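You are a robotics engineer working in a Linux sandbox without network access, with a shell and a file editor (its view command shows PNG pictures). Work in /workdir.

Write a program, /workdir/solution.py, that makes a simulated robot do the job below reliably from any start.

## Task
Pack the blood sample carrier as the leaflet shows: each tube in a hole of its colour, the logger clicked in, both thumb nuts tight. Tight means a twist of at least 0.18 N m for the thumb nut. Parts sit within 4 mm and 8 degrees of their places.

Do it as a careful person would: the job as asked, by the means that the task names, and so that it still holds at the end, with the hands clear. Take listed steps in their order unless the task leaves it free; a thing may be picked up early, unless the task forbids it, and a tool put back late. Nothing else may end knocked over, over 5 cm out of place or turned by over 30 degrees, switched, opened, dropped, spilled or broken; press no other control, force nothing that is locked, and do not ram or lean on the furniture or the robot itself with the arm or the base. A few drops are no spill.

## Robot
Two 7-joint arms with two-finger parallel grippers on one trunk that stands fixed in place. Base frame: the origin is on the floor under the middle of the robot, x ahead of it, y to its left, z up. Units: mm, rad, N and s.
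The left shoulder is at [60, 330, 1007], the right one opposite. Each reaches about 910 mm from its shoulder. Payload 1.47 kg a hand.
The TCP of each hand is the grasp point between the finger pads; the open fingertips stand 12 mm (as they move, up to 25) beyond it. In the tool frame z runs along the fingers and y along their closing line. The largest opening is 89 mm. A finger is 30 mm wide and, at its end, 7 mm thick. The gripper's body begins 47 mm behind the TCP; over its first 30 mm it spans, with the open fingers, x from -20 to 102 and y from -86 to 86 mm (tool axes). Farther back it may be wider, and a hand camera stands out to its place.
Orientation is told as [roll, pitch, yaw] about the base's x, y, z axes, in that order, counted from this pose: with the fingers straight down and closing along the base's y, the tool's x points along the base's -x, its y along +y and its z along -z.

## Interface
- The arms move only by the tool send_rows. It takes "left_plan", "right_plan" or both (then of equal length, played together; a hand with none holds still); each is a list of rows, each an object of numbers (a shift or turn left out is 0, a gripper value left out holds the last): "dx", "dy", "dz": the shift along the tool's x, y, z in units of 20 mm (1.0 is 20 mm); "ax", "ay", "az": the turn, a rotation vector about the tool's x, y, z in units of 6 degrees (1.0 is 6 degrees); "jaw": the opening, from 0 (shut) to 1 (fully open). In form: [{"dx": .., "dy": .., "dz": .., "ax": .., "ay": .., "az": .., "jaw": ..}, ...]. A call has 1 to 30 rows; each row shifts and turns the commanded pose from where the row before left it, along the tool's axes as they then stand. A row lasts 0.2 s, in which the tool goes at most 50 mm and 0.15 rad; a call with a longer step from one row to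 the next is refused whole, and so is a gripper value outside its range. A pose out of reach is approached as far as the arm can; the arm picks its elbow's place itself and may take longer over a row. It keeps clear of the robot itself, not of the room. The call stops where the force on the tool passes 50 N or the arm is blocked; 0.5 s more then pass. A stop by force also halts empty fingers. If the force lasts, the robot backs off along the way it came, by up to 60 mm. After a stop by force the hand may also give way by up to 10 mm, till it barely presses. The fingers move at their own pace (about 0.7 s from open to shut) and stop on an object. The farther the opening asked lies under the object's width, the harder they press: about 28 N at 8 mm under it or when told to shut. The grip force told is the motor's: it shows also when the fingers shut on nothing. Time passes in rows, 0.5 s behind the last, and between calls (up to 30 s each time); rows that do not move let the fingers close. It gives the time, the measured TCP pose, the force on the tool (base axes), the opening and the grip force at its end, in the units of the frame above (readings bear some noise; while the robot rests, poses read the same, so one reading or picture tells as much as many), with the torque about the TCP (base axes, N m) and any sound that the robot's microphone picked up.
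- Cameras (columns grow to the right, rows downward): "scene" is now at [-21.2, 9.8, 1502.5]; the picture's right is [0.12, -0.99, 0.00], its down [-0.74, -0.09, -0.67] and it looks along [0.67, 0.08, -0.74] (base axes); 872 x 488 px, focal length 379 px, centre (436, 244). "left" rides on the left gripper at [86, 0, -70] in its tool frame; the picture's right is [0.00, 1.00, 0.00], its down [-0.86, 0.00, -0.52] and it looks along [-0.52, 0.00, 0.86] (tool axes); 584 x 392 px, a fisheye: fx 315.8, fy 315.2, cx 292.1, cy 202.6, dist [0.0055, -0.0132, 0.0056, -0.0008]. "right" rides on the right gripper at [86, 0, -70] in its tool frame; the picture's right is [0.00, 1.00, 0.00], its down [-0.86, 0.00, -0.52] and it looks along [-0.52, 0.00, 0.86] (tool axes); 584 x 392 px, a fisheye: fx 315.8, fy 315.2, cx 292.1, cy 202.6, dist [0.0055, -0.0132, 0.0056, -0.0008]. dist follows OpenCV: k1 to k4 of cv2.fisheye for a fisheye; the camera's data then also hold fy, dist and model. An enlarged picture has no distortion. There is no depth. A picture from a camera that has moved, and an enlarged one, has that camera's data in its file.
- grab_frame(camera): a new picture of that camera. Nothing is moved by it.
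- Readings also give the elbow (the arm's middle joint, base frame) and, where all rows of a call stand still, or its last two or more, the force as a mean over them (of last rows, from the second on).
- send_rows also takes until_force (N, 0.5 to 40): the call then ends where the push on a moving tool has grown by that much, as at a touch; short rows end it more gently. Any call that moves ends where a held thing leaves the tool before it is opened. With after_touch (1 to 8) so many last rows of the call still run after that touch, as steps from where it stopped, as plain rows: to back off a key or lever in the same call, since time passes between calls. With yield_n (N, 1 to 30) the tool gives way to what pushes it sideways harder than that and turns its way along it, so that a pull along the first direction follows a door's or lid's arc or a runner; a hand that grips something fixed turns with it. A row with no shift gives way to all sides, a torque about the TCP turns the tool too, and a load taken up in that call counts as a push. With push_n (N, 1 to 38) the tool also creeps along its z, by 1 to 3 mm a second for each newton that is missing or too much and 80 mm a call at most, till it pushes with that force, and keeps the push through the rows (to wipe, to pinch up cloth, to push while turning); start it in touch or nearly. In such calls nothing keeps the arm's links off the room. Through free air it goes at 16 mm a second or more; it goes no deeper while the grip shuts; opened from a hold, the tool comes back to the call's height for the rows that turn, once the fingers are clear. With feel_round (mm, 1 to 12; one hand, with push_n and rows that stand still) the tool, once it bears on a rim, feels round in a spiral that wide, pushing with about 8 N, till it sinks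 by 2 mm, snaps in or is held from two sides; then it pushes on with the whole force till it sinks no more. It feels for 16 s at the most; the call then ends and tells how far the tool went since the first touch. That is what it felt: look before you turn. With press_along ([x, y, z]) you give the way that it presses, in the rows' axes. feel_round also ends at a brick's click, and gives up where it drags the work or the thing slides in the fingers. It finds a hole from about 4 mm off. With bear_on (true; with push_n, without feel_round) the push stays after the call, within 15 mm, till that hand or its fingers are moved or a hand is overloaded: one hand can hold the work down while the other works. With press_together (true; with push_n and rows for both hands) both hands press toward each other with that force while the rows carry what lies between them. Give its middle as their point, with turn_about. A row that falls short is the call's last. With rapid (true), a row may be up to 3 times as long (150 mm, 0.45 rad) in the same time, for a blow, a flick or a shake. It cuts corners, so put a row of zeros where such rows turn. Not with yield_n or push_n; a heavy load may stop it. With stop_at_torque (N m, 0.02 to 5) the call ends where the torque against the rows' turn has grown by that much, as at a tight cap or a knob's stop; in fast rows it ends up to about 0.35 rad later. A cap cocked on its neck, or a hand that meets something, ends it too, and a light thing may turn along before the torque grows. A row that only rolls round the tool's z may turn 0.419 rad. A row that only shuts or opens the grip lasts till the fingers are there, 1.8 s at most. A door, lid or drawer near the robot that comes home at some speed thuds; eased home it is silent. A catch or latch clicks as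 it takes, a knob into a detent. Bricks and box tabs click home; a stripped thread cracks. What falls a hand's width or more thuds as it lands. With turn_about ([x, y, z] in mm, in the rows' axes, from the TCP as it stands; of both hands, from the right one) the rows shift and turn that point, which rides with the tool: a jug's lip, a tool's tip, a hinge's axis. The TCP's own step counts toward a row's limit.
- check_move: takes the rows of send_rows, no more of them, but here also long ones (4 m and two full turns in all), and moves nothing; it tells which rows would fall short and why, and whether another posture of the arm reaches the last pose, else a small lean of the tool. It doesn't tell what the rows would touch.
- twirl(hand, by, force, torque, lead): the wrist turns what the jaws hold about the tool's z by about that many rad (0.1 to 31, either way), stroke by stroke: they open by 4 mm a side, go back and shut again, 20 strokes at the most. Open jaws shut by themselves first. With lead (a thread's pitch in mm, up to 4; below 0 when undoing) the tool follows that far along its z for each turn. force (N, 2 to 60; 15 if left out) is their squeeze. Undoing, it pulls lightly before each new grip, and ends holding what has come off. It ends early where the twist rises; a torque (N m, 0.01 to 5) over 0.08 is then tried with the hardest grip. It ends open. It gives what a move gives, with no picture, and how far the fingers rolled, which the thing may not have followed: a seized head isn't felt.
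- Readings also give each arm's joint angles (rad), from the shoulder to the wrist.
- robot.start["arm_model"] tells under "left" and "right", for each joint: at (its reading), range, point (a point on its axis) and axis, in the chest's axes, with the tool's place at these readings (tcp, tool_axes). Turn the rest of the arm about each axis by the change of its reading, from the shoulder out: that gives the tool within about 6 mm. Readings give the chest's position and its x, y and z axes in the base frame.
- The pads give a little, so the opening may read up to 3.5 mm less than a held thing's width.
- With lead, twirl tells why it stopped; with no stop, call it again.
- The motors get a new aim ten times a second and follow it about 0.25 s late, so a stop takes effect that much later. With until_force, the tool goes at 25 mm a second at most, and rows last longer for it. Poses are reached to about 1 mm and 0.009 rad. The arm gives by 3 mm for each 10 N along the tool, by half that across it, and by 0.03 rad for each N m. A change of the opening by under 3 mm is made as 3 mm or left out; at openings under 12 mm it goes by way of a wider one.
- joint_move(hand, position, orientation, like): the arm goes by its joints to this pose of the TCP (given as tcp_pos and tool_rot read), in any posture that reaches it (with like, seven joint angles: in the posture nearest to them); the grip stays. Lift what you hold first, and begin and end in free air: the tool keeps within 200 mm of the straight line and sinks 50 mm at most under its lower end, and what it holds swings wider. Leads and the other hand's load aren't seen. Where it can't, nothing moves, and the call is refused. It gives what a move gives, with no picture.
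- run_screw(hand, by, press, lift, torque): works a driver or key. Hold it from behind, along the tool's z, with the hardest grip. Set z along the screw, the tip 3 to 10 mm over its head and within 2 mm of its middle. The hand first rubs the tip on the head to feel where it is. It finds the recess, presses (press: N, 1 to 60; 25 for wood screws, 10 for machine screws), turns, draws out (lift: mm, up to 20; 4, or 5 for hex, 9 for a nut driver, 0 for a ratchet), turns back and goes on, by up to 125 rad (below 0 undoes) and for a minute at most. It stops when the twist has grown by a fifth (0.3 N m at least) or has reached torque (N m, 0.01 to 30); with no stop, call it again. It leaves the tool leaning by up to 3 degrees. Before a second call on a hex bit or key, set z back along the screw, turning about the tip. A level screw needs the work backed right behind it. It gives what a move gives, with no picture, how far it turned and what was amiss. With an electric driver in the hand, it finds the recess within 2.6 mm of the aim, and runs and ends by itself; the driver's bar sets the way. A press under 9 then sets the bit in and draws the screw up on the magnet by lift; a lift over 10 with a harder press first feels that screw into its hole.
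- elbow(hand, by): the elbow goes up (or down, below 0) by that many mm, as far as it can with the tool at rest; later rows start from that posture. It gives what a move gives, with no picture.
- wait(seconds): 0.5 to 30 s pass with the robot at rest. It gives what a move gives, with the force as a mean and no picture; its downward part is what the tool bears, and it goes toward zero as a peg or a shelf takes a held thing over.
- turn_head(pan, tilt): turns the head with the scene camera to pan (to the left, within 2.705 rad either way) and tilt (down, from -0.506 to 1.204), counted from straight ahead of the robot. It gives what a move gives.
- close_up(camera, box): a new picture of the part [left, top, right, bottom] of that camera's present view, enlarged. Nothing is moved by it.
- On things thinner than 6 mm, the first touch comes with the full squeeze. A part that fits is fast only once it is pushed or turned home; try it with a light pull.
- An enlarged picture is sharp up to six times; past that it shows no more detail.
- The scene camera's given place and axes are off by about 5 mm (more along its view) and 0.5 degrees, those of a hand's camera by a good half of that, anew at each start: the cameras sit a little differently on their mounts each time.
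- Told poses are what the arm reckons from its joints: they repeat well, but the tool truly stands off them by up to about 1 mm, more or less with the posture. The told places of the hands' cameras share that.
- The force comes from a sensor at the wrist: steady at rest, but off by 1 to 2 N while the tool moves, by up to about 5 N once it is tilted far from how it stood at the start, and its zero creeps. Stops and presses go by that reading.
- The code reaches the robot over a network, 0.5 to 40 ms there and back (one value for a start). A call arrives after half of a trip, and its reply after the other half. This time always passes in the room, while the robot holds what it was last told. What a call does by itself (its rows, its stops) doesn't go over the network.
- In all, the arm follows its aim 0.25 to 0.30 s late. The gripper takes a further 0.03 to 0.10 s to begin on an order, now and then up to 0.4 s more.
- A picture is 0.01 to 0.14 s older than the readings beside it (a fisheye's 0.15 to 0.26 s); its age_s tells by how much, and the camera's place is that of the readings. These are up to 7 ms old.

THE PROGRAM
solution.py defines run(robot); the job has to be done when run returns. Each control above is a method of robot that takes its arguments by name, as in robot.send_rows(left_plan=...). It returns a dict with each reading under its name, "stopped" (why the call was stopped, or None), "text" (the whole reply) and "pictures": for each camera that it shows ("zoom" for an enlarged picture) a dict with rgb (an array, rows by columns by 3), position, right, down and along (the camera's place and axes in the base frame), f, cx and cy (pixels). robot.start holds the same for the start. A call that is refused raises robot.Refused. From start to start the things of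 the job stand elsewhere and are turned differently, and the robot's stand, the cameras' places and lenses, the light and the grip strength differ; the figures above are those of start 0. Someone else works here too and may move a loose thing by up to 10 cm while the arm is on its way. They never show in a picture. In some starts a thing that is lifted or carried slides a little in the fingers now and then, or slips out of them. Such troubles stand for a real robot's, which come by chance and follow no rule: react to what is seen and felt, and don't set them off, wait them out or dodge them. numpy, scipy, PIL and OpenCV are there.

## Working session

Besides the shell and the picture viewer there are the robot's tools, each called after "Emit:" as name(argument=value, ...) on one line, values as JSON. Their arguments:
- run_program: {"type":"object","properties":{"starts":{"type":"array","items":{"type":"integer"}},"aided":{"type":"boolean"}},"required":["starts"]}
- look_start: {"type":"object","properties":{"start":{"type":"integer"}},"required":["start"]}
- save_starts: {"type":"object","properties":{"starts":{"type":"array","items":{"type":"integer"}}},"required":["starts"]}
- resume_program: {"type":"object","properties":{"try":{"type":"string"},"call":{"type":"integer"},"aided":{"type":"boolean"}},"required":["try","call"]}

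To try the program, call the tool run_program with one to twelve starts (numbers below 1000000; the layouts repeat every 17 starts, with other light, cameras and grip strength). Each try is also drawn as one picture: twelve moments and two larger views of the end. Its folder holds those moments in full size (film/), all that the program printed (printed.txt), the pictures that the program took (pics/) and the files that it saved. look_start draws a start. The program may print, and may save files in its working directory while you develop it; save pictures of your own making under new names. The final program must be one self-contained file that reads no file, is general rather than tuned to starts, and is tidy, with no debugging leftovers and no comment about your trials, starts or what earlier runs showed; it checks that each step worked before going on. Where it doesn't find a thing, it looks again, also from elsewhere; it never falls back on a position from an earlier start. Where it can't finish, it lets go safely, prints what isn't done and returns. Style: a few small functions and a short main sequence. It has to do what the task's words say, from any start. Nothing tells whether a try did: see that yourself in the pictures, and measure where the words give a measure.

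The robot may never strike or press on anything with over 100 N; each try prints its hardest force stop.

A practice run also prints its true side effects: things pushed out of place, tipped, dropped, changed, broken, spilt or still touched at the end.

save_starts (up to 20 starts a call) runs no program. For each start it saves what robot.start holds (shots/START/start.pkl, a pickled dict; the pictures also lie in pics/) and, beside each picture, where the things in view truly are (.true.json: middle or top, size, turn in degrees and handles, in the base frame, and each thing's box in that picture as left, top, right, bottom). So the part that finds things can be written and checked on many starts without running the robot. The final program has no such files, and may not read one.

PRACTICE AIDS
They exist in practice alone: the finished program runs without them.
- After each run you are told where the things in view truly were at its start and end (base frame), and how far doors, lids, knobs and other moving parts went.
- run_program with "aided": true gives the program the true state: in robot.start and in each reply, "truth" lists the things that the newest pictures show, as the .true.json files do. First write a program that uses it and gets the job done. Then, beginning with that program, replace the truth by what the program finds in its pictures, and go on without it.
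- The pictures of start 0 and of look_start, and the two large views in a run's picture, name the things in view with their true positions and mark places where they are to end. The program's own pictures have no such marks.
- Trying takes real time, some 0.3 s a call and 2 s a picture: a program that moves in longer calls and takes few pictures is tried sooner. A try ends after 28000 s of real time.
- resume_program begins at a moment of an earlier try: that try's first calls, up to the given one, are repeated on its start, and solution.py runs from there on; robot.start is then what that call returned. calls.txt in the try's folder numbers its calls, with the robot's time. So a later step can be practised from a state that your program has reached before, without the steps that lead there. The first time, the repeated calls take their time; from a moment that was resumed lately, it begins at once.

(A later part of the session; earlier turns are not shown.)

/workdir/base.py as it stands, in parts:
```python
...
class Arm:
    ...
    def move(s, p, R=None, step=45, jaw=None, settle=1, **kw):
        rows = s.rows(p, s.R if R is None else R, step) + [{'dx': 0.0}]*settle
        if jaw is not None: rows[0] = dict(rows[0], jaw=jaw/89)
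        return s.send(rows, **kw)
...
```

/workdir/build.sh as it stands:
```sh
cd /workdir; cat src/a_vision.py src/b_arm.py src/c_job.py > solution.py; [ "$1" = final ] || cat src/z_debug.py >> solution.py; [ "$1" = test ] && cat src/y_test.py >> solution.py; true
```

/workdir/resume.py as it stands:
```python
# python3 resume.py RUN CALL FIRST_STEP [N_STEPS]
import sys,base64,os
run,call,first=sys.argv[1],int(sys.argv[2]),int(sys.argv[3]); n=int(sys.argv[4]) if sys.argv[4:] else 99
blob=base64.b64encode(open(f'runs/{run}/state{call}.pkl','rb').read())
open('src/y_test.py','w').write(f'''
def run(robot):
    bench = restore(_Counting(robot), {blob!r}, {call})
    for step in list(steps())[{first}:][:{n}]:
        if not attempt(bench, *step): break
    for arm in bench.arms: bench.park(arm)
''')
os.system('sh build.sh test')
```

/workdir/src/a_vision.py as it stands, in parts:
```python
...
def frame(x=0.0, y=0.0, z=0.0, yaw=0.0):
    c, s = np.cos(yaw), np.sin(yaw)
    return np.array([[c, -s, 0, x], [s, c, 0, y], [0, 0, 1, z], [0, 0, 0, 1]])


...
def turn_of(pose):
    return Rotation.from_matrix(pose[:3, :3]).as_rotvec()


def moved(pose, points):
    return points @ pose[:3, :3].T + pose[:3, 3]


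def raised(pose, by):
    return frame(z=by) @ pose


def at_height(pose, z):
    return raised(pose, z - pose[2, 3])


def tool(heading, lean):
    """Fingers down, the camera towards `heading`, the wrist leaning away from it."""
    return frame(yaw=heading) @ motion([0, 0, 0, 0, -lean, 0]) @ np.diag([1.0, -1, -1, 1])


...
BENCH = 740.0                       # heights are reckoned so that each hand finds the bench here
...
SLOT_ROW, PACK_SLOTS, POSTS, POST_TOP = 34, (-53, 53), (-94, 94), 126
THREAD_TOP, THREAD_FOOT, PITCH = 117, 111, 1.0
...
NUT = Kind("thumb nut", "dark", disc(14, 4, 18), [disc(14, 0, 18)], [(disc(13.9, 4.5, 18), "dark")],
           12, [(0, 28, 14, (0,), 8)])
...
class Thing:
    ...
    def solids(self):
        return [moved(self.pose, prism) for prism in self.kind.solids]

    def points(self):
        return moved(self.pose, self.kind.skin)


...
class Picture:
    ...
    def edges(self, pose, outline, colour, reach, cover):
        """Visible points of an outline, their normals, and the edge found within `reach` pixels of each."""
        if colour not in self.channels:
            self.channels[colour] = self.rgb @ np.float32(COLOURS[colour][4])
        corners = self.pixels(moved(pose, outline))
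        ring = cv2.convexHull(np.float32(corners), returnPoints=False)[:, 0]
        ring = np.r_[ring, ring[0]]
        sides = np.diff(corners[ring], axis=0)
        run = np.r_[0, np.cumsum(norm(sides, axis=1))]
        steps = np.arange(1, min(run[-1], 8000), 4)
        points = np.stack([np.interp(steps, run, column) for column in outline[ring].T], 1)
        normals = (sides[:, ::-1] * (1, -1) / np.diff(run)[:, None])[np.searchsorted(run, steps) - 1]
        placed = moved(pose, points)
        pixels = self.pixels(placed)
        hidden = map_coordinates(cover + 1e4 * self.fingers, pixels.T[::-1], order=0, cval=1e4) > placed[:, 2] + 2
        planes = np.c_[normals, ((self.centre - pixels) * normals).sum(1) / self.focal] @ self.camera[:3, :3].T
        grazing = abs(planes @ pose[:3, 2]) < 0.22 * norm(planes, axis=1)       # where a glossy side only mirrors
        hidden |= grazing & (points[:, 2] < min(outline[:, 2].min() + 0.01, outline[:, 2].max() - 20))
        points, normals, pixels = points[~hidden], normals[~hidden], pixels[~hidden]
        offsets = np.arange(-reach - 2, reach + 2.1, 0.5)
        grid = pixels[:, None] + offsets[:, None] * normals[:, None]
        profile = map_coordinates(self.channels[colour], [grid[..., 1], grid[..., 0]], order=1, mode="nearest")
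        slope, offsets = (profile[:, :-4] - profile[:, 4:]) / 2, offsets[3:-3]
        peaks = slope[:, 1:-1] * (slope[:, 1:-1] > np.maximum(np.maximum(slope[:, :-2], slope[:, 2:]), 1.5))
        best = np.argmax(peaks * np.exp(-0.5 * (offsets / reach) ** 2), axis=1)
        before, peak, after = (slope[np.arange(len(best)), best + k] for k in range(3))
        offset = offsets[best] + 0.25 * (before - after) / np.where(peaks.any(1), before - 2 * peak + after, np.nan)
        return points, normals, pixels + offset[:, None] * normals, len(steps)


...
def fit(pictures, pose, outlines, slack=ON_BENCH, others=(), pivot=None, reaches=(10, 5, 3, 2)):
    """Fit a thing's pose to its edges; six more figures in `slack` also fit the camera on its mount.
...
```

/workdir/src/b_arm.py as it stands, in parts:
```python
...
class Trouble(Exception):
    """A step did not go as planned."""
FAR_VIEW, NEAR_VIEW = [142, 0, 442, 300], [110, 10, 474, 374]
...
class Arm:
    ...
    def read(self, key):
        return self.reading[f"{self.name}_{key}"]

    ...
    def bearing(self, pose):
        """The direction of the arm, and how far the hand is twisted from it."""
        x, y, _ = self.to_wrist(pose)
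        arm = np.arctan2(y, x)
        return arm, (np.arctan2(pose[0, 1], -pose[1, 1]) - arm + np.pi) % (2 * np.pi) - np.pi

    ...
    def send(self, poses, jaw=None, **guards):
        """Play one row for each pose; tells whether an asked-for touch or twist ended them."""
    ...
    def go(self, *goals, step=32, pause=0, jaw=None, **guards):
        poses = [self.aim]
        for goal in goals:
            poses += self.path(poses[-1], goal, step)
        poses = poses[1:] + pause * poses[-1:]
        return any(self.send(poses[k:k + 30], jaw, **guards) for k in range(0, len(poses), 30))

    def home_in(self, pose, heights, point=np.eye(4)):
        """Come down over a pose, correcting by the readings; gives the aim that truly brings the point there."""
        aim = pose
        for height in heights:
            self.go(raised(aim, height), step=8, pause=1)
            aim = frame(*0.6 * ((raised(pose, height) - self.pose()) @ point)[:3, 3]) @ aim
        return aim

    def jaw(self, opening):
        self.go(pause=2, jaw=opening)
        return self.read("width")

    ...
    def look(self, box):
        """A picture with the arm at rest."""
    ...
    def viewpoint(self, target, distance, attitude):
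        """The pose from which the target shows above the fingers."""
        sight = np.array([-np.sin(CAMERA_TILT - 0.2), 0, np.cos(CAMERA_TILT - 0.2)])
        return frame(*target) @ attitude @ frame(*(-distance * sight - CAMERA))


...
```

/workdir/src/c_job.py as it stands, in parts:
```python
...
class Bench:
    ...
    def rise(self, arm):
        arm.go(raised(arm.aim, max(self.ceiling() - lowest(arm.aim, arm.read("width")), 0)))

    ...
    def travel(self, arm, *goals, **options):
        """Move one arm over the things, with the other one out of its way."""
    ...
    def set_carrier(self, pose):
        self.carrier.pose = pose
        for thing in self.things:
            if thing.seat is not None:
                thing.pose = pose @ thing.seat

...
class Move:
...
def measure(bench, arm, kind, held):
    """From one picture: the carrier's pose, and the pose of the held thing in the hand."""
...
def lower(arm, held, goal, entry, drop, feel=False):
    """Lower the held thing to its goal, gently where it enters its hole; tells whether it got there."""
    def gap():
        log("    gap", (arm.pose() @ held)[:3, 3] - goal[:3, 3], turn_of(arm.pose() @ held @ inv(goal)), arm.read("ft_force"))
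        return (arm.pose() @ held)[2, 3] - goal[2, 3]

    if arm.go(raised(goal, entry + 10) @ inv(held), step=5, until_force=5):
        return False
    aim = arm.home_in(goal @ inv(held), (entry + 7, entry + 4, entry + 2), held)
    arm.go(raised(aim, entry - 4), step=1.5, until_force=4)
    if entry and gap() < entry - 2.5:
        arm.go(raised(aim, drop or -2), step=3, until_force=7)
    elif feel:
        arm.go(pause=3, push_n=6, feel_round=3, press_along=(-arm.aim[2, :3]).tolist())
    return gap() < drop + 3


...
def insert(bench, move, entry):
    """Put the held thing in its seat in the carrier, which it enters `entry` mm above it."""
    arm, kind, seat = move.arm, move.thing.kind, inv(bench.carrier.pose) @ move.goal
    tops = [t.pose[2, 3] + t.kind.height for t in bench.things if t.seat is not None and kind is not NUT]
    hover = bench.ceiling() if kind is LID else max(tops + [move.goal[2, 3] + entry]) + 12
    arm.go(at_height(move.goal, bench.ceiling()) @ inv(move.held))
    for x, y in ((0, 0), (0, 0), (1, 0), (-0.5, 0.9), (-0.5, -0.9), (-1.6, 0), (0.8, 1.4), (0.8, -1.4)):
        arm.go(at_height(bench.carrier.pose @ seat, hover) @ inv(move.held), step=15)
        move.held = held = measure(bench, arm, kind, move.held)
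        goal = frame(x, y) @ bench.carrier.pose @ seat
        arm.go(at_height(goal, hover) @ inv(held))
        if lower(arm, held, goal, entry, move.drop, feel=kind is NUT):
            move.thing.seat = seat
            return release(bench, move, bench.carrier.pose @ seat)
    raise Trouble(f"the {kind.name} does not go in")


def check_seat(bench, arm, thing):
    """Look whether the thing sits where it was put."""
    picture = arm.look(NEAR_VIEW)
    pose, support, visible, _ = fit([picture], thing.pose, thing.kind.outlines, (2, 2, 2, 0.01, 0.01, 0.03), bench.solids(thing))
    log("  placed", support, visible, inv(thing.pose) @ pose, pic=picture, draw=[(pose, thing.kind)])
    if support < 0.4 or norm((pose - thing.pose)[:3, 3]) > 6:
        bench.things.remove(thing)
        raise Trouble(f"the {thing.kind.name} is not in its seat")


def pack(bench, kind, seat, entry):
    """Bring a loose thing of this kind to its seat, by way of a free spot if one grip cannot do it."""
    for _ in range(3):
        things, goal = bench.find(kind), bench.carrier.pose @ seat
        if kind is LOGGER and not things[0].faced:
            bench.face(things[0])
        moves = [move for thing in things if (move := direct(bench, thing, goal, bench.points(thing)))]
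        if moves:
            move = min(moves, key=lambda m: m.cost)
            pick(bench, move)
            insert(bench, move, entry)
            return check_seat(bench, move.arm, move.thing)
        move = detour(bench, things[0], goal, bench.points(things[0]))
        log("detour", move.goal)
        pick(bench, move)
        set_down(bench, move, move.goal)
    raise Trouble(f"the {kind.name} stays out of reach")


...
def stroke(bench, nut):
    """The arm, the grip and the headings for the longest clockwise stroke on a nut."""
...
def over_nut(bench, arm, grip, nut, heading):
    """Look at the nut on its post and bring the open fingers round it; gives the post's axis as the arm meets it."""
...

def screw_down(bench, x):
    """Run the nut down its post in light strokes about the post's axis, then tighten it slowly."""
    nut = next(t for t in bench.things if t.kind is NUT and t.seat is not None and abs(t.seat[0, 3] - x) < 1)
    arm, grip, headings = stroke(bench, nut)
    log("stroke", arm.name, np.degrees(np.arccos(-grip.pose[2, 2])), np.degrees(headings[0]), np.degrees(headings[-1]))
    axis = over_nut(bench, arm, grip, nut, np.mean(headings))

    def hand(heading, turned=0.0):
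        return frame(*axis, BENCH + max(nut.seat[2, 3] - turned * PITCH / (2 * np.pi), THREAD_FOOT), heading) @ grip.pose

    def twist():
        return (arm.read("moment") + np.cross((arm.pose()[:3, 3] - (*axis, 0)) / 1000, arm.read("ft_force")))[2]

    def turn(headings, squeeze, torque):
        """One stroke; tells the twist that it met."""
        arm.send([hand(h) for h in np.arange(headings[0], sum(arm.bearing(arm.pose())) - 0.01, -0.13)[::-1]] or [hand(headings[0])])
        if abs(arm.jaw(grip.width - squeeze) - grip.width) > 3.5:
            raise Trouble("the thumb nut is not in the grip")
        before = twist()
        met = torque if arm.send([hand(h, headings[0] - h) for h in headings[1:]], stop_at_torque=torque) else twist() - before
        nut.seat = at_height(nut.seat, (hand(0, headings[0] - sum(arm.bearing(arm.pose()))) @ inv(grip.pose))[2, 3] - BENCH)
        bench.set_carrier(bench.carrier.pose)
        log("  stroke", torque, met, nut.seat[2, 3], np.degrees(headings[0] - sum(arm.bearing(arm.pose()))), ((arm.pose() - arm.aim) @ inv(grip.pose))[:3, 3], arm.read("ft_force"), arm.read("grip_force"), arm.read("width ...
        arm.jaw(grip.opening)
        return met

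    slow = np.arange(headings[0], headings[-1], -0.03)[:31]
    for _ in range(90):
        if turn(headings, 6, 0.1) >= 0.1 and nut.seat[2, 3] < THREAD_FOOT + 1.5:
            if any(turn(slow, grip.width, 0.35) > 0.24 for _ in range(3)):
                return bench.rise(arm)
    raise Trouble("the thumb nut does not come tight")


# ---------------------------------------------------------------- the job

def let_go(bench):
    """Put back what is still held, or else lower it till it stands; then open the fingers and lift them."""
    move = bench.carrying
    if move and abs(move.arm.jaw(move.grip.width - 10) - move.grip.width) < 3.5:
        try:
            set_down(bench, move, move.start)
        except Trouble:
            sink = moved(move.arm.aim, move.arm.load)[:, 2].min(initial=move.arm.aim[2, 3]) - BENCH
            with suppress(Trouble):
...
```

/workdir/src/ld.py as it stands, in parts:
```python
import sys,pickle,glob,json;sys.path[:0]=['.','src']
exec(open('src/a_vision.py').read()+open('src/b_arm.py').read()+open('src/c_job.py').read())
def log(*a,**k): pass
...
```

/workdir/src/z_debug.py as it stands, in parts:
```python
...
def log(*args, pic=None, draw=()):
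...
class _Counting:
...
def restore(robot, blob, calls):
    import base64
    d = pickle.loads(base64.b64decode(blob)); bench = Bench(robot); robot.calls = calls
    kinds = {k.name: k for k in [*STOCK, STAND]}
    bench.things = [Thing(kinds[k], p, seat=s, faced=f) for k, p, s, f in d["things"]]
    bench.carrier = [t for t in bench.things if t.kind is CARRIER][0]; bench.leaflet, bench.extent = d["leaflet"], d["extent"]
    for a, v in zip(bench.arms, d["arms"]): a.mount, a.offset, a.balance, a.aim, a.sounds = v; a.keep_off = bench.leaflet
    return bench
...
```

View /workdir/start0/pics/000_scene.png

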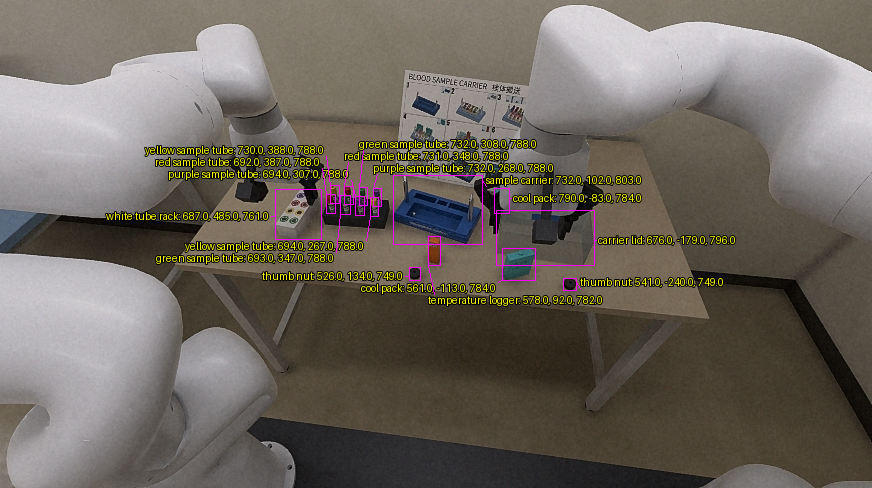

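```bash
cd /workdir && cp -r src src_v2 && python3 - <<'EOF'
import re
p='src/a_vision.py'; s=open(p).read()
a=s.index("        planes = np.c_[normals"); b=s.index("        points, normals, pixels = points[~hidden]")
s=s[:a]+s[b:]; open(p,'w').write(s)

p='src/b_arm.py'; s=open(p).read()
s=s.replace('''            self.go(raised(aim, height), step=8, pause=1)
''','''            if self.go(raised(aim, height), step=8, pause=1, until_force=5):
                break
''')
open(p,'w').write(s)

p='src/c_job.py'; s=open(p).read()
s=s.replace("    return gap() < drop + 3\n","    return gap() < (entry + drop) / 2\n")
s=s.replace('''    for x, y in ((0, 0), (0, 0), (1, 0), (-0.5, 0.9), (-0.5, -0.9), (-1.6, 0), (0.8, 1.4), (0.8, -1.4)):
        arm.go(at_height(bench.carrier.pose @ seat, hover) @ inv(move.held), step=15)
        move.held = held = measure(bench, arm, kind, move.held)
''','''    for k, (x, y) in enumerate(((0, 0), (0, 0), (0, 0), (1, 0), (-0.5, 0.9), (-0.5, -0.9), (-1.6, 0), (0.8, 1.4), (0.8, -1.4))):
        arm.go(at_height(bench.carrier.pose @ seat, hover) @ inv(move.held), step=15)
        held = move.held if k == 1 else measure(bench, arm, kind, move.held)
''')
a=s.index("def check_seat"); b=s.index("def pack(")
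s=s[:a]+'''def shows_in_seat(bench, arm, thing):
    """Whether the hand's camera sees the thing in its seat."""
    picture = arm.look(NEAR_VIEW)
    pose, support, visible, _ = fit([picture], thing.pose, thing.kind.outlines, (2, 2, 2, 0.01, 0.01, 0.03), bench.solids(thing))
    log("  placed", support, visible, inv(thing.pose) @ pose, pic=picture, draw=[(pose, thing.kind)])
    return support > 0.45 and norm((pose - thing.pose)[:3, 3]) < 6


def check_seat(bench, arm, thing):
    """Look whether the thing sits where it was put, if need be from other sides."""
    for heading in (0, -0.7, 0.7):
        if heading:
            top = moved(thing.pose, thing.kind.blob).mean(0)
            bench.travel(arm, arm.viewpoint(top, 260, tool(heading - 0.3 * arm.side, 0.5)), jaw=89)
        if shows_in_seat(bench, arm, thing):
            return
    bench.things.remove(thing)
    raise Trouble(f"the {thing.kind.name} is not in its seat")


'''+s[b:]
a=s.index("    def turn(headings, squeeze, torque):"); b=s.index("# ---------------------------------------------------------------- the job")
s=s[:a]+'''    def turn(headings, squeeze, torque):
        """One stroke, after which the axis gives way to the push felt; tells the twist that it met."""
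        arm.send([hand(h) for h in np.arange(headings[0], sum(arm.bearing(arm.pose())) - 0.01, -0.13)[::-1]] or [hand(headings[0])])
        push = -np.array(arm.read("ft_force"))
        if abs(arm.jaw(grip.width - squeeze) - grip.width) > 3.5:
            raise Trouble("the thumb nut is not in the grip")
        push, before = push + arm.read("ft_force"), twist()
        first = push.copy()
        met = torque if arm.send([hand(h, headings[0] - h) for h in headings[1:]], stop_at_torque=torque) else twist() - before
        nut.seat = at_height(nut.seat, (hand(0, headings[0] - sum(arm.bearing(arm.pose()))) @ inv(grip.pose))[2, 3] - BENCH)
        bench.set_carrier(bench.carrier.pose)
        push += arm.read("ft_force")
        info = (twist() - before, np.degrees(headings[0] - sum(arm.bearing(arm.pose()))), arm.read("grip_force"))
        arm.jaw(grip.opening)
        push -= arm.read("ft_force")
        axis[:] += 0.1 * push[:2].clip(-8, 8)
        log("  stroke", torque, met, nut.seat[2, 3], *info, first, push - first, axis)
        return met

    for _ in range(60):
        if nut.seat[2, 3] < THREAD_FOOT + (1.2 if turn(headings, 6, 0.3) > 0.16 else 0.01):
            break
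    twists = [0]
    for _ in range(20):
        twists.append(turn(np.arange(headings[0], headings[-1], -0.03)[:31], grip.width, 0.35))
        if min(twists[-2:]) > 0.24:
            return bench.rise(arm)
    raise Trouble("the thumb nut does not come tight")


'''+s[b:]
open(p,'w').write(s)
EOF
grep -h "^real" runs/033_*/log.txt; python3 resume.py 033_start104 762 18 && grep "#####" runs/033_start104/log.txt | tail -5
```

```text
real 629.82 cpu 21.29 
real 797.82 cpu 14.60 
real 1043.49 cpu 19.35 
real 781.29 cpu 14.61 
real 958.64 cpu 17.60 
real 771.21 cpu 15.14 
real 789.55 cpu 15.35 
real 789.96 cpu 14.27 
##### put on the lid 668 
##### put on a thumb nut 700 
##### put on a thumb nut 730 
##### tighten a thumb nut 762 
##### tighten a thumb nut 824 
```

```bash
cd /workdir && python3 - <<'EOF'
p='src/c_job.py'; s=open(p).read()
s=s.replace('''        if nut.seat[2, 3] < THREAD_FOOT + (1.2 if turn(headings, 6, 0.3) > 0.16 else 0.01):
            break
''','''        stiff = turn(headings, 6, 0.3) > 0.16
        if nut.seat[2, 3] - THREAD_FOOT < (1.2 if stiff else 0.1):
            break
''')
open(p,'w').write(s)
EOF
python3 resume.py 033_start104 762 18 && python3 -c "import ast;ast.parse(open('solution.py').read())"
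```

```text
(no output)
```

Emit:
resume_program(try="033_start104", call=762)

```text
start 104: the program ran to its end; ended at 1482 s after 198 calls; force stops 0; side effects: none; picture: runs/037_start104/film.png
truly, at the start (base frame, mm): sample carrier middle [696.0, 58.0, 803.0], turned 3.0 degrees; white tube rack middle [576.0, 285.0, 761.0], turned -90.0 degrees; carrier lid middle [724.0, -228.0, 796.0], turned -109.0 degrees; purple sample tube middle [663.0, 355.0, 788.0], turned -105.0 degrees; purple sample tube middle [689.0, 306.0, 788.0], turned -105.0 degrees; red sample tube middle [684.0, 432.0, 788.0], turned -55.0 degrees; red sample tube middle [710.0, 384.0, 788.0], turned -55.0 degrees; yellow sample tube middle [652.0, 317.0, 788.0], turned -130.0 degrees; yellow sample tube middle [720.0, 422.0, 788.0], turned -130.0 degrees; green sample tube middle [673.0, 394.0, 788.0], turned -80.0 degrees; green sample tube middle [699.0, 345.0, 788.0], turned -80.0 degrees; cool pack middle [530.0, -28.0, 784.0], turned 107.0 degrees; cool pack middle [573.0, -277.0, 784.0], turned -120.0 degrees; temperature logger middle [675.0, 196.0, 782.0], turned -126.0 degrees; thumb nut middle [548.0, 151.0, 749.0], turned 126.0 degrees; thumb nut middle [547.0, -111.0, 749.0], turned 96.0 degrees
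truly, at the end (base frame, mm): sample carrier middle [695.0, 59.0, 803.0], turned 2.0 degrees; white tube rack middle [697.0, 37.0, 773.0], turned 3.0 degrees; carrier lid middle [695.0, 58.0, 822.0], turned -178.0 degrees; purple sample tube middle [650.0, 21.0, 802.0], turned 139.0 degrees; purple sample tube middle [649.0, 49.0, 802.0], turned -104.0 degrees; red sample tube middle [681.0, 50.0, 802.0], turned -49.0 degrees; red sample tube middle [682.0, 22.0, 802.0], turned -67.0 degrees; yellow sample tube middle [712.0, 52.0, 802.0], turned -125.0 degrees; yellow sample tube middle [714.0, 23.0, 802.0], turned -135.0 degrees; green sample tube middle [746.0, 25.0, 802.0], turned -80.0 degrees; green sample tube middle [744.0, 53.0, 802.0], turned -88.0 degrees; cool pack middle [642.0, 90.0, 796.0], turned 2.0 degrees; cool pack middle [747.0, 95.0, 796.0], turned -177.0 degrees; temperature logger middle [694.0, 93.0, 794.0], turned 2.0 degrees; thumb nut middle [789.0, 63.0, 860.0], turned 133.0 degrees; thumb nut middle [601.0, 55.0, 860.0], turned 68.0 degrees
```

```bash
cd /workdir; grep "stroke\|####\|TROUBLE" runs/037_start104/log.txt | cut -c1-150
```

```text
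##### tighten a thumb nut 762 
stroke left 0.00 64.60 -118.75 
  stroke 0.30 0.01 116.49 0.01 183.41 15.00 [4.2 -2.1 -0.2] [7.7 -0.7 -0.1] [601.8 54.3] 
  stroke 0.30 0.05 115.98 0.05 183.64 15.90 [2.0 -0.4 0.1] [3.3 0.7 0.0] [602.4 54.3] 
  stroke 0.30 0.03 115.47 0.03 183.41 16.40 [0.1 -0.3 0.2] [1.5 2.5 0.2] [602.5 54.5] 
  stroke 0.30 0.00 114.96 0.00 183.52 16.00 [-0.3 -0.1 0.0] [-0.1 0.1 0.1] [602.5 54.5] 
  stroke 0.30 0.06 114.45 0.06 183.41 13.60 [0.2 0.2 0.2] [-0.4 2.7 0.1] [602.5 54.8] 
  stroke 0.30 -0.03 113.94 -0.03 183.29 13.80 [1.3 -0.7 0.5] [0.2 0.1 0.0] [602.6 54.7] 
  stroke 0.30 0.01 113.43 0.01 183.35 12.90 [-1.0 0.6 0.5] [-0.3 -0.1 0.1] [602.5 54.8] 
  stroke 0.30 -0.00 112.92 -0.00 183.41 13.80 [0.9 -0.2 0.5] [-0.2 0.3 0.0] [602.6 54.8] 
  stroke 0.30 -0.01 112.41 -0.01 183.52 14.40 [-1.6 0.1 0.6] [-0.6 0.1 0.1] [602.3 54.8] 
  stroke 0.30 -0.02 111.91 -0.02 183.18 14.00 [-0.4 0.3 0.3] [0.1 0.4 0.0] [602.3 54.9] 
  stroke 0.30 -0.02 111.40 -0.02 183.64 16.20 [-0.1 -0.1 0.2] [0.1 0.5 0.0] [602.3 54.9] 
  stroke 0.30 0.19 111.00 0.19 183.07 14.80 [-0.3 0.1 0.0] [-0.3 2.3 0.2] [602.3 55.2] 
  stroke 0.35 0.35 111.00 -0.31 8.30 27.50 [1.2 -0.9 0.1] [-1.0 0.5 0.6] [602.3 55.1] 
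  stroke 0.35 0.35 111.00 -0.07 13.23 27.90 [0.4 -0.2 0.1] [-2.0 1.8 1.2] [602.1 55.3] 
##### tighten a thumb nut 828 
stroke left 25.00 22.15 -62.47 
  stroke 0.30 0.24 116.77 0.24 84.46 14.00 [1.1 -2.1 0.1] [1.7 2.8 0.1] [787.5 60.5] 
  stroke 0.30 0.25 116.53 0.25 84.08 14.00 [1.3 -2.2 0.2] [3.0 2.7 0.1] [788.0 60.5] 
  stroke 0.30 0.23 116.30 0.23 84.30 14.40 [1.6 -2.8 -0.1] [5.6 0.8 0.2] [788.7 60.3] 
  stroke 0.30 0.25 116.06 0.25 84.12 14.50 [-0.1 -1.9 0.5] [4.3 1.4 -0.1] [789.1 60.3] 
  stroke 0.30 0.25 115.83 0.25 84.35 16.20 [0.0 0.0 0.1] [1.2 2.8 -0.2] [789.2 60.6] 
  stroke 0.30 0.27 115.60 0.27 84.43 16.40 [0.2 -1.2 -0.1] [4.6 -0.1 0.0] [789.7 60.4] 
  stroke 0.30 0.24 115.36 0.24 84.24 12.70 [-0.1 0.1 0.1] [0.9 0.8 -0.1] [789.8 60.5] 
  stroke 0.30 0.23 115.13 0.23 84.23 14.50 [0.9 -1.8 -0.2] [0.8 0.3 -0.1] [790.0 60.4] 
  stroke 0.30 0.24 114.89 0.24 84.30 14.70 [0.2 0.0 0.3] [1.2 0.9 0.1] [790.1 60.5] 
  stroke 0.30 0.26 114.66 0.26 84.48 16.40 [0.0 0.1 0.1] [1.2 0.9 -0.2] [790.2 60.6] 
  stroke 0.30 0.28 114.42 0.28 84.24 16.80 [0.0 0.1 0.2] [0.3 0.8 0.0] [790.3 60.6] 
  stroke 0.30 0.27 114.19 0.27 83.99 13.00 [-0.6 0.7 1.7] [1.0 0.6 0.1] [790.3 60.8] 
  stroke 0.30 0.21 113.96 0.21 84.08 13.70 [0.6 -1.2 0.0] [0.9 0.3 0.0] [790.4 60.7] 
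  stroke 0.30 0.23 113.72 0.23 84.33 15.20 [-0.3 0.2 -0.4] [0.6 0.2 0.2] [790.5 60.7] 
  stroke 0.30 0.26 113.49 0.26 84.33 16.10 [0.1 0.2 0.2] [0.3 1.2 0.1] [790.5 60.9] 
  stroke 0.30 0.26 113.26 0.26 84.11 16.40 [-0.1 -0.2 0.2] [1.0 0.8 0.2] [790.6 60.9] 
  stroke 0.30 0.24 113.02 0.24 84.24 15.60 [-0.1 -0.1 0.0] [-0.1 -0.3 0.0] [790.6 60.9] 
  stroke 0.30 0.24 112.79 0.24 84.35 13.70 [-0.3 0.7 0.1] [0.8 0.2 0.1] [790.6 61.0] 
  stroke 0.30 0.22 112.55 0.22 84.28 14.40 [0.2 0.5 -0.1] [1.1 0.5 0.1] [790.8 61.1] 
  stroke 0.30 0.25 112.32 0.25 84.24 14.70 [-0.3 0.6 0.2] [-2.0 1.5 0.2] [790.5 61.3] 
  stroke 0.30 0.28 112.09 0.28 84.17 16.60 [0.1 0.2 0.5] [0.6 1.5 0.0] [790.6 61.5] 
  stroke 0.35 0.21 111.94 0.21 51.11 28.30 [0.1 -0.3 -0.1] [0.2 0.6 0.1] [790.6 61.5] 
  stroke 0.35 0.19 111.80 0.19 50.95 28.00 [0.0 0.0 -0.1] [-0.1 0.7 0.0] [790.6 61.6] 
  stroke 0.35 0.22 111.66 0.22 51.15 27.40 [0.2 -0.4 -0.1] [0.0 0.6 0.0] [790.6 61.6] 
  stroke 0.35 0.21 111.52 0.21 51.31 28.30 [0.0 0.5 0.1] [-0.3 0.5 0.1] [790.6 61.7] 
  stroke 0.35 0.19 111.38 0.19 51.00 27.60 [0.0 -0.2 0.3] [0.3 0.9 0.0] [790.6 61.7] 
  stroke 0.35 0.19 111.23 0.19 51.25 28.10 [0.7 -1.1 0.0] [-0.1 0.6 0.1] [790.7 61.7] 
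  stroke 0.35 0.20 111.09 0.20 51.11 27.80 [0.1 0.0 -0.4] [0.5 0.6 0.0] [790.8 61.8] 
  stroke 0.35 0.35 111.00 0.09 45.89 28.10 [0.5 -0.8 0.2] [0.5 0.5 0.0] [790.9 61.7] 
  stroke 0.35 0.35 111.00 0.04 23.04 28.10 [-2.5 2.6 0.7] [0.5 2.0 0.7] [790.7 62.2] 
```

```bash
cd /workdir && ls runs/037_start104/*.pkl | grep state; head -3 runs/037_start104/calls.txt | cut -c1-200; python3 - <<'EOF'
import base64
blob=base64.b64encode(open('runs/037_start104/state828.pkl','rb').read())
open('src/y_test.py','w').write(f'''
def run(robot):
    bench = restore(_Counting(robot), {blob!r}, 828)
'''+'''
    x = POSTS[1]
    nut = next(t for t in bench.things if t.kind is NUT and t.seat is not None and abs(t.seat[0, 3] - x) < 1)
    arm, grip, headings = stroke(bench, nut)
    axis = over_nut(bench, arm, grip, nut, np.mean(headings))
    axis += (3.0, 1.0)
    def hand(h): return frame(*axis, BENCH + nut.seat[2, 3], h) @ grip.pose
    def show(tag): log(tag, np.degrees(sum(arm.bearing(arm.pose()))), np.array(arm.read("ft_force")), " M", *arm.read("moment"), "err", (arm.pose() - arm.aim)[:3, 3], np.degrees(turn_of(arm.pose() @ inv(arm.aim))), arm.read("width"), np.array(arm.read("joint angles")))
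    hs = np.linspace(headings[0], headings[-1], 7)
    for squeeze in (None, 6, 28, 6):
        arm.go(hand(hs[0]), pause=2); show("open")
        if squeeze: arm.jaw(28 - squeeze); show("shut")
        for h in hs[1:]:
            arm.send([hand(k) for k in np.linspace(h - hs[1] + hs[0], h, 4)[1:]]); show("  turn")
        arm.go(pause=3); show("  wait")
        arm.jaw(grip.opening); show("open")
''')
EOF
sh build.sh test
```

```text
runs/037_start104/state762.pkl
runs/037_start104/state828.pkl
1 6.7 s send_rows
2 10.2 s send_rows
3 14.6 s joint_move
```

Emit:
resume_program(try="037_start104", call=828)

```text
start 104: the program ran to its end; ended at 1249 s after 48 calls; force stops 0; side effects: none; picture: runs/038_start104/film.png
truly, at the start (base frame, mm): sample carrier middle [696.0, 58.0, 803.0], turned 3.0 degrees; white tube rack middle [576.0, 285.0, 761.0], turned -90.0 degrees; carrier lid middle [724.0, -228.0, 796.0], turned -109.0 degrees; purple sample tube middle [663.0, 355.0, 788.0], turned -105.0 degrees; purple sample tube middle [689.0, 306.0, 788.0], turned -105.0 degrees; red sample tube middle [684.0, 432.0, 788.0], turned -55.0 degrees; red sample tube middle [710.0, 384.0, 788.0], turned -55.0 degrees; yellow sample tube middle [652.0, 317.0, 788.0], turned -130.0 degrees; yellow sample tube middle [720.0, 422.0, 788.0], turned -130.0 degrees; green sample tube middle [673.0, 394.0, 788.0], turned -80.0 degrees; green sample tube middle [699.0, 345.0, 788.0], turned -80.0 degrees; cool pack middle [530.0, -28.0, 784.0], turned 107.0 degrees; cool pack middle [573.0, -277.0, 784.0], turned -120.0 degrees; temperature logger middle [675.0, 196.0, 782.0], turned -126.0 degrees; thumb nut middle [548.0, 151.0, 749.0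], turned 126.0 degrees; thumb nut middle [547.0, -111.0, 749.0], turned 96.0 degrees
truly, at the end (base frame, mm): sample carrier middle [695.0, 59.0, 803.0], turned 3.0 degrees; white tube rack middle [696.0, 37.0, 773.0], turned 3.0 degrees; carrier lid middle [695.0, 58.0, 822.0], turned -177.0 degrees; purple sample tube middle [649.0, 21.0, 802.0], turned 139.0 degrees; purple sample tube middle [648.0, 49.0, 802.0], turned -104.0 degrees; red sample tube middle [680.0, 50.0, 802.0], turned -49.0 degrees; red sample tube middle [682.0, 22.0, 802.0], turned -67.0 degrees; yellow sample tube middle [712.0, 51.0, 802.0], turned -125.0 degrees; yellow sample tube middle [713.0, 23.0, 802.0], turned -135.0 degrees; green sample tube middle [745.0, 25.0, 802.0], turned -80.0 degrees; green sample tube middle [744.0, 53.0, 802.0], turned -88.0 degrees; cool pack middle [641.0, 90.0, 796.0], turned 3.0 degrees; cool pack middle [747.0, 95.0, 796.0], turned -177.0 degrees; temperature logger middle [693.0, 93.0, 794.0], turned 2.0 degrees; thumb nut middle [789.0, 63.0, 865.0], turned -100.0 degrees; thumb nut middle [601.0, 55.0, 860.0], turned 68.0 degrees
```

```bash
cd /workdir; cut -c1-190 runs/038_start104/log.txt
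```

```text
  nut 0.95 1.00 <787.0 62.4 857.0|-0.0 -0.0 -27.2> <789.8 62.2 857.0|-0.0 -0.0 -27.2> #1
open 22.50 [-0.8 0.4 1.1]  M -0.08 -0.09 -0.03 err [0.0 1.4 -0.4] [0.2 0.1 0.3] 36.40 [0.6 1.0 -0.3 0.9 -0.1 1.0 0.9] 
  turn 8.50 [-1.3 0.1 1.1]  M -0.03 -0.15 0.00 err [-0.2 1.2 -0.3] [0.2 0.0 0.4] 36.40 [0.5 0.9 -0.2 1.1 -0.1 0.8 0.6] 
  turn -5.82 [-1.3 -0.6 1.0]  M 0.09 -0.15 0.06 err [-0.3 0.7 -0.3] [-0.0 -0.1 0.2] 36.40 [0.5 0.9 -0.1 1.2 -0.0 0.7 0.3] 
  turn -19.79 [-1.5 -1.0 1.1]  M 0.16 -0.18 0.11 err [-0.4 1.6 0.2] [0.2 -0.2 0.4] 36.40 [0.3 0.8 0.0 1.2 -0.0 0.7 0.0] 
  turn -33.94 [-1.6 -1.5 1.0]  M 0.23 -0.20 0.14 err [-0.1 1.1 0.8] [-0.0 0.1 0.3] 36.40 [0.2 0.9 0.1 1.2 0.0 0.7 -0.3] 
  turn -47.78 [-1.9 -2.0 0.8]  M 0.31 -0.27 0.18 err [-0.0 1.2 -0.9] [0.3 -0.0 0.6] 36.40 [0.1 0.9 0.3 1.1 0.0 0.8 -0.6] 
  turn -62.31 [-1.8 -1.9 1.2]  M 0.33 -0.25 0.16 err [0.1 1.9 0.1] [0.0 0.0 0.2] 36.40 [0.1 1.0 0.3 0.9 0.0 1.0 -0.9] 
  wait -62.22 [-1.8 -2.0 1.2]  M 0.34 -0.24 0.16 err [-0.2 1.8 -0.3] [0.1 0.1 0.2] 36.40 [0.1 1.0 0.3 0.9 0.0 1.0 -0.9] 
open -62.22 [-1.8 -1.9 1.1]  M 0.33 -0.24 0.16 err [-0.1 1.8 -0.3] [0.1 0.1 0.2] 36.40 [0.1 1.0 0.3 0.9 0.0 1.0 -0.9] 
open 22.31 [-0.9 0.8 1.2]  M -0.13 -0.10 -0.05 err [-0.4 1.0 -0.2] [-0.1 -0.0 0.2] 36.40 [0.6 1.0 -0.3 0.9 -0.1 1.0 0.9] 
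shut 22.22 [-0.5 -1.7 1.1]  M -0.27 -0.15 -0.05 err [-0.2 0.2 0.2] [-0.1 -0.3 0.1] 27.20 [0.6 1.0 -0.3 0.9 -0.1 1.0 0.9] 
  turn 8.50 [0.2 -2.6 1.2]  M -0.06 -0.13 -0.01 err [-0.2 0.3 0.4] [-0.2 -0.0 0.4] 26.90 [0.5 0.9 -0.2 1.1 -0.1 0.8 0.6] 
  turn -5.66 [0.0 -3.6 1.1]  M 0.08 -0.17 0.05 err [-0.1 0.3 0.2] [-0.2 -0.1 0.4] 26.90 [0.4 0.9 -0.1 1.2 -0.1 0.7 0.3] 
  turn -19.74 [0.0 -4.1 1.2]  M 0.16 -0.19 0.10 err [0.1 0.4 0.2] [-0.2 -0.2 0.4] 26.90 [0.3 0.8 0.0 1.2 -0.0 0.7 0.0] 
  turn -34.01 [-0.8 -3.7 1.2]  M 0.22 -0.23 0.16 err [0.0 0.6 0.2] [-0.2 -0.3 0.3] 26.90 [0.2 0.9 0.2 1.2 0.0 0.7 -0.3] 
  turn -47.70 [-0.1 -5.2 1.1]  M 0.33 -0.24 0.19 err [-0.3 0.5 0.0] [-0.2 -0.1 0.7] 26.90 [0.1 0.9 0.3 1.1 0.0 0.8 -0.6] 
  turn -61.75 [0.0 -5.1 2.0]  M 0.32 -0.26 0.18 err [-0.4 0.7 -0.1] [-0.1 -0.2 0.7] 26.90 [0.1 1.0 0.4 0.9 0.0 1.0 -0.8] 
  wait -61.86 [-0.2 -5.3 1.7]  M 0.32 -0.27 0.18 err [-0.4 0.7 -0.1] [-0.2 -0.2 0.6] 26.90 [0.1 1.0 0.4 0.9 0.0 1.0 -0.8] 
open -61.83 [-1.7 -2.0 1.0]  M 0.32 -0.24 0.16 err [-0.3 1.7 -0.0] [0.3 -0.2 0.6] 35.50 [0.1 1.0 0.4 0.9 0.0 1.0 -0.8] 
open 22.49 [-0.9 0.7 1.2]  M -0.13 -0.09 -0.04 err [0.2 1.2 -0.0] [0.3 0.3 0.3] 35.50 [0.6 1.0 -0.3 0.9 -0.1 1.0 0.9] 
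shut 22.44 [0.2 -1.1 1.7]  M -0.14 -0.12 -0.06 err [0.2 0.6 0.3] [0.2 0.1 0.3] 27.50 [0.6 1.0 -0.3 0.9 -0.1 1.0 0.9] 
  turn 8.40 [0.6 -2.5 1.3]  M -0.01 -0.15 0.01 err [-0.0 0.9 0.1] [0.0 -0.1 0.4] 27.50 [0.5 0.9 -0.2 1.1 -0.1 0.8 0.6] 
  turn -5.91 [0.0 -2.9 1.2]  M 0.10 -0.22 0.05 err [0.1 0.9 0.2] [0.0 -0.3 0.1] 27.50 [0.4 0.9 -0.1 1.2 -0.1 0.7 0.3] 
  turn -19.96 [0.1 -3.5 1.0]  M 0.17 -0.21 0.12 err [0.3 0.8 0.1] [0.1 -0.2 0.2] 27.50 [0.3 0.8 0.0 1.2 -0.0 0.7 0.0] 
  turn -33.80 [-0.1 -3.5 1.3]  M 0.24 -0.27 0.16 err [0.0 0.8 0.0] [0.1 -0.2 0.5] 27.20 [0.2 0.9 0.2 1.2 -0.0 0.7 -0.3] 
  turn -47.75 [-0.7 -4.2 1.8]  M 0.30 -0.28 0.18 err [0.0 0.9 0.0] [0.1 -0.1 0.6] 27.20 [0.1 0.9 0.3 1.1 0.0 0.8 -0.6] 
  turn -62.15 [-0.3 -5.0 1.8]  M 0.32 -0.24 0.19 err [-0.1 1.0 -0.1] [0.1 -0.1 0.3] 27.20 [0.1 1.0 0.4 0.9 0.0 1.0 -0.8] 
  wait -62.16 [1.0 -5.3 1.2]  M 0.26 -0.10 0.18 err [-0.0 1.1 -0.1] [-0.2 0.1 0.3] 27.20 [0.1 1.0 0.4 0.9 0.0 1.0 -0.8] 
open -62.20 [-1.8 -2.1 1.3]  M 0.35 -0.23 0.16 err [-0.0 1.1 -0.1] [-0.1 0.3 0.3] 36.40 [0.1 1.0 0.4 0.9 0.0 1.0 -0.8] 
open 22.48 [-0.8 0.8 1.3]  M -0.15 -0.08 -0.05 err [0.0 1.6 -0.1] [0.2 -0.0 0.3] 36.40 [0.6 1.0 -0.3 0.9 -0.1 1.0 0.9] 
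shut 22.43 [-0.7 0.2 1.5]  M -0.16 -0.07 -0.05 err [-0.1 1.1 0.1] [0.1 -0.0 0.3] 27.50 [0.6 1.0 -0.3 0.9 -0.1 1.0 0.9] 
  turn 8.42 [-0.8 0.0 1.3]  M -0.02 -0.12 0.00 err [0.1 1.0 0.1] [0.1 -0.2 0.4] 27.50 [0.5 0.9 -0.2 1.1 -0.1 0.8 0.6] 
  turn -5.49 [-0.9 -1.1 1.1]  M 0.07 -0.18 0.08 err [0.2 1.1 -0.0] [0.1 0.0 0.6] 27.50 [0.4 0.9 -0.1 1.2 -0.1 0.7 0.3] 
  turn -19.70 [-1.0 -1.2 1.1]  M 0.19 -0.17 0.12 err [0.1 1.2 0.0] [0.2 -0.2 0.5] 27.50 [0.3 0.8 0.0 1.2 -0.0 0.7 0.0] 
  turn -33.77 [-1.4 -1.4 1.3]  M 0.25 -0.21 0.16 err [0.1 1.2 -0.0] [0.2 -0.2 0.5] 27.50 [0.2 0.9 0.2 1.2 -0.0 0.7 -0.3] 
  turn -47.86 [-1.5 -1.6 1.6]  M 0.31 -0.23 0.17 err [0.1 1.2 -0.2] [0.1 -0.1 0.5] 27.50 [0.1 0.9 0.3 1.1 0.0 0.8 -0.6] 
  turn -62.10 [1.2 -4.2 1.1]  M 0.28 -0.24 0.21 err [-0.1 1.2 -0.4] [0.0 -0.2 0.4] 27.50 [0.1 1.0 0.4 0.9 0.0 1.0 -0.8] 
  wait -62.15 [1.0 -4.2 1.3]  M 0.28 -0.21 0.20 err [-0.1 1.2 -0.4] [-0.1 -0.2 0.3] 27.50 [0.1 1.0 0.4 0.9 0.0 1.0 -0.8] 
open -62.15 [-1.8 -2.1 1.2]  M 0.35 -0.25 0.18 err [-0.2 1.5 -0.5] [-0.1 -0.2 0.3] 36.00 [0.1 1.0 0.4 0.9 0.0 1.0 -0.8] 
```

```bash
cd /workdir && python3 - <<'EOF'
p='src/c_job.py'; s=open(p).read()
a=s.index("def screw_down"); b=s.index("# ---------------------------------------------------------------- the job")
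s=s[:a]+'''def screw_down(bench, x):
    """Run the nut down its post in light strokes, then tighten it step by step with a hard grip."""
    nut = next(t for t in bench.things if t.kind is NUT and t.seat is not None and abs(t.seat[0, 3] - x) < 1)
    arm, grip, headings = stroke(bench, nut)
    log("stroke", arm.name, np.degrees(np.arccos(-grip.pose[2, 2])), np.degrees(headings[0]), np.degrees(headings[-1]))
    axis = over_nut(bench, arm, grip, nut, np.mean(headings))

    def level(heading):
        return max(nut.seat[2, 3] - (headings[0] - heading) * PITCH / (2 * np.pi), THREAD_FOOT)

    def felt():
        """The sideways push, and the twist about the post."""
        push, lever = arm.read("ft_force"), (arm.pose()[:3, 3] - (*axis, 0)) / 1000
        return np.array([*push[:2], (arm.read("moment") + np.cross(lever, push))[2]])

    def turn(squeeze, count, rows):
        """One stroke; the axis then gives way to the push felt. Tells the twist that the nut bore at the end."""
        back = [*np.arange(sum(arm.bearing(arm.pose())), headings[0], 0.13), headings[0]]
        arm.send([frame(*axis, BENCH + nut.seat[2, 3], heading) @ grip.pose for heading in back])
        free = felt()
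        if abs(arm.jaw(grip.width - squeeze) - grip.width) > 3.5:
            raise Trouble("the thumb nut is not in the grip")
        first = felt() - free
        trace = [first[2]]
        for k in range(1, count, rows):
            arm.send([frame(*axis, BENCH + level(heading), heading) @ grip.pose for heading in headings[k:k + rows]])
            trace.append((felt() - free)[2])
            if (felt() - free)[2] > 0.31:
                break
        nut.seat, last = at_height(nut.seat, level(sum(arm.bearing(arm.pose())))), felt()
        bench.set_carrier(bench.carrier.pose)
        force = arm.read("grip_force")
        arm.jaw(grip.opening)
        last -= felt()      # the sensor's zero changes with the posture
        axis[:] += 0.1 * (first + last)[:2].clip(-8, 8)
        log("  stroke", squeeze, last[2], nut.seat[2, 3], force, first[:2], last[:2], axis, *trace)
        return last[2]

    twist = 0
    for _ in range(80):
        snug = twist > 0.1 and nut.seat[2, 3] < THREAD_FOOT + 1.5
        twist = turn(grip.width, 6, 1) if snug else turn(6, len(headings), len(headings))
        if snug and twist > 0.24:
            return bench.rise(arm)
    raise Trouble("the thumb nut does not come tight")


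'''+s[b:]
open(p,'w').write(s)
EOF
python3 resume.py 037_start104 828 19
```

```text
(no output)
```

Emit:
resume_program(try="037_start104", call=828)

```text
start 104: the program ran to its end; ended at 1430 s after 120 calls; force stops 0; side effects: none; picture: runs/039_start104/film.png
truly, at the start (base frame, mm): sample carrier middle [696.0, 58.0, 803.0], turned 3.0 degrees; white tube rack middle [576.0, 285.0, 761.0], turned -90.0 degrees; carrier lid middle [724.0, -228.0, 796.0], turned -109.0 degrees; purple sample tube middle [663.0, 355.0, 788.0], turned -105.0 degrees; purple sample tube middle [689.0, 306.0, 788.0], turned -105.0 degrees; red sample tube middle [684.0, 432.0, 788.0], turned -55.0 degrees; red sample tube middle [710.0, 384.0, 788.0], turned -55.0 degrees; yellow sample tube middle [652.0, 317.0, 788.0], turned -130.0 degrees; yellow sample tube middle [720.0, 422.0, 788.0], turned -130.0 degrees; green sample tube middle [673.0, 394.0, 788.0], turned -80.0 degrees; green sample tube middle [699.0, 345.0, 788.0], turned -80.0 degrees; cool pack middle [530.0, -28.0, 784.0], turned 107.0 degrees; cool pack middle [573.0, -277.0, 784.0], turned -120.0 degrees; temperature logger middle [675.0, 196.0, 782.0], turned -126.0 degrees; thumb nut middle [548.0, 151.0, 749.0], turned 126.0 degrees; thumb nut middle [547.0, -111.0, 749.0], turned 96.0 degrees
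truly, at the end (base frame, mm): sample carrier middle [695.0, 59.0, 803.0], turned 2.0 degrees; white tube rack middle [697.0, 37.0, 773.0], turned 2.0 degrees; carrier lid middle [695.0, 58.0, 822.0], turned -178.0 degrees; purple sample tube middle [649.0, 21.0, 802.0], turned 139.0 degrees; purple sample tube middle [648.0, 49.0, 802.0], turned -104.0 degrees; red sample tube middle [680.0, 50.0, 802.0], turned -49.0 degrees; red sample tube middle [682.0, 22.0, 802.0], turned -67.0 degrees; yellow sample tube middle [712.0, 51.0, 802.0], turned -125.0 degrees; yellow sample tube middle [713.0, 23.0, 802.0], turned -135.0 degrees; green sample tube middle [745.0, 25.0, 802.0], turned -81.0 degrees; green sample tube middle [744.0, 52.0, 802.0], turned -88.0 degrees; cool pack middle [641.0, 90.0, 796.0], turned 2.0 degrees; cool pack middle [747.0, 94.0, 796.0], turned -178.0 degrees; temperature logger middle [694.0, 92.0, 794.0], turned 2.0 degrees; thumb nut middle [789.0, 62.0, 860.0], turned 132.0 degrees; thumb nut middle [601.0, 55.0, 860.0], turned 67.0 degrees
```

```bash
cd /workdir; cut -c1-190 runs/039_start104/log.txt
```

```text
##### tighten a thumb nut 828 
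stroke left 25.00 22.15 -62.47 
  nut 0.89 1.00 <787.0 62.2 857.0|-0.0 -0.0 -27.2> <789.8 62.2 857.0|-0.0 -0.0 -27.2> #1
  stroke 6 0.02 116.77 13.60 [1.2 -2.3] [3.5 1.6] [787.6 60.6] 0.01 0.24 
  stroke 6 0.02 116.53 14.00 [1.2 -2.4] [3.1 -0.3] [788.1 60.3] -0.05 0.25 
  stroke 6 0.00 116.30 14.90 [1.2 -2.2] [4.4 1.1] [788.6 60.2] -0.01 0.25 
  stroke 6 0.02 116.06 16.20 [1.0 -2.1] [0.5 2.8] [788.8 60.2] 0.02 0.26 
  stroke 6 -0.02 115.83 16.40 [1.0 -1.9] [2.2 2.0] [789.1 60.3] -0.00 0.21 
  stroke 6 0.01 115.59 16.70 [1.2 -2.1] [0.8 2.1] [789.3 60.3] 0.02 0.24 
  stroke 6 -0.00 115.36 12.90 [-0.3 0.0] [2.2 0.6] [789.5 60.3] -0.02 0.24 
  stroke 6 0.03 115.13 14.00 [0.5 -0.7] [1.0 0.4] [789.6 60.3] 0.03 0.27 
  stroke 6 0.03 114.89 15.10 [0.3 -1.2] [0.8 0.5] [789.8 60.2] -0.02 0.25 
  stroke 6 0.00 114.66 16.40 [-0.1 0.3] [1.6 1.0] [789.9 60.3] -0.01 0.24 
  stroke 6 0.00 114.42 16.20 [0.1 0.0] [0.4 0.8] [790.0 60.4] -0.01 0.23 
  stroke 6 -0.02 114.19 14.20 [0.2 -0.1] [0.8 0.9] [790.1 60.5] 0.00 0.22 
  stroke 6 0.03 113.96 13.20 [-0.1 0.4] [-0.9 0.4] [790.0 60.6] -0.01 0.27 
  stroke 6 0.02 113.72 14.60 [0.0 -0.2] [0.9 0.2] [790.0 60.6] 0.02 0.29 
  stroke 6 -0.02 113.49 14.90 [-0.2 0.6] [1.9 0.6] [790.2 60.7] 0.02 0.26 
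  stroke 6 -0.02 113.26 16.70 [-0.3 0.2] [0.3 0.2] [790.2 60.7] 0.01 0.24 
  stroke 6 -0.01 113.02 16.60 [0.0 0.2] [0.4 0.2] [790.3 60.8] -0.01 0.24 
  stroke 6 -0.02 112.79 13.50 [-0.3 0.5] [0.4 1.1] [790.3 60.9] -0.02 0.23 
  stroke 6 -0.01 112.55 14.30 [0.4 0.1] [0.9 0.4] [790.4 61.0] 0.03 0.26 
  stroke 6 0.05 112.32 14.50 [-0.6 0.7] [0.0 0.5] [790.3 61.1] 0.02 0.30 
  stroke 6 -0.01 112.08 16.30 [-0.1 0.2] [0.7 0.1] [790.4 61.1] -0.00 0.26 
  stroke 6 -0.03 111.85 16.20 [-0.2 0.3] [1.2 0.0] [790.5 61.2] -0.00 0.25 
  stroke 6 -0.03 111.62 15.70 [0.0 0.3] [-0.2 -0.2] [790.5 61.2] -0.01 0.25 
  stroke 6 -0.04 111.38 12.90 [-0.1 -0.2] [0.6 -0.3] [790.5 61.1] 0.02 0.22 
  stroke 6 0.02 111.15 14.40 [-0.3 0.5] [-1.0 0.4] [790.4 61.2] 0.03 0.29 
  stroke 6 0.21 111.00 14.60 [0.1 -0.3] [-0.9 0.4] [790.3 61.2] 0.00 0.45 
  stroke 28 0.29 111.00 27.70 [0.1 0.4] [1.8 0.0] [790.5 61.3] 0.05 0.31 
```

```bash
cd /workdir && for d in runs/033_* runs/024_*; do echo -n "$d: "; grep gripped $d/log.txt | awk '{s+=$3;n++}END{print s/n}'; done; sed -i 's/if snug and twist > 0.24:/if snug and twist > 0.25:/; s/\[2\] > 0.31:/[2] > 0.32:/' src/c_job.py; sh build.sh
```

```text
runs/033_start100: 23.6
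runs/033_start101: 25.4733
runs/033_start102: 22.1167
runs/033_start103: 25.3867
runs/033_start104: 25.5176
runs/033_start105: 25.58
runs/033_start106: 25.3938
runs/033_start107: 25.7267
runs/024_start36: 25.84
runs/024_start49: 25.675
```

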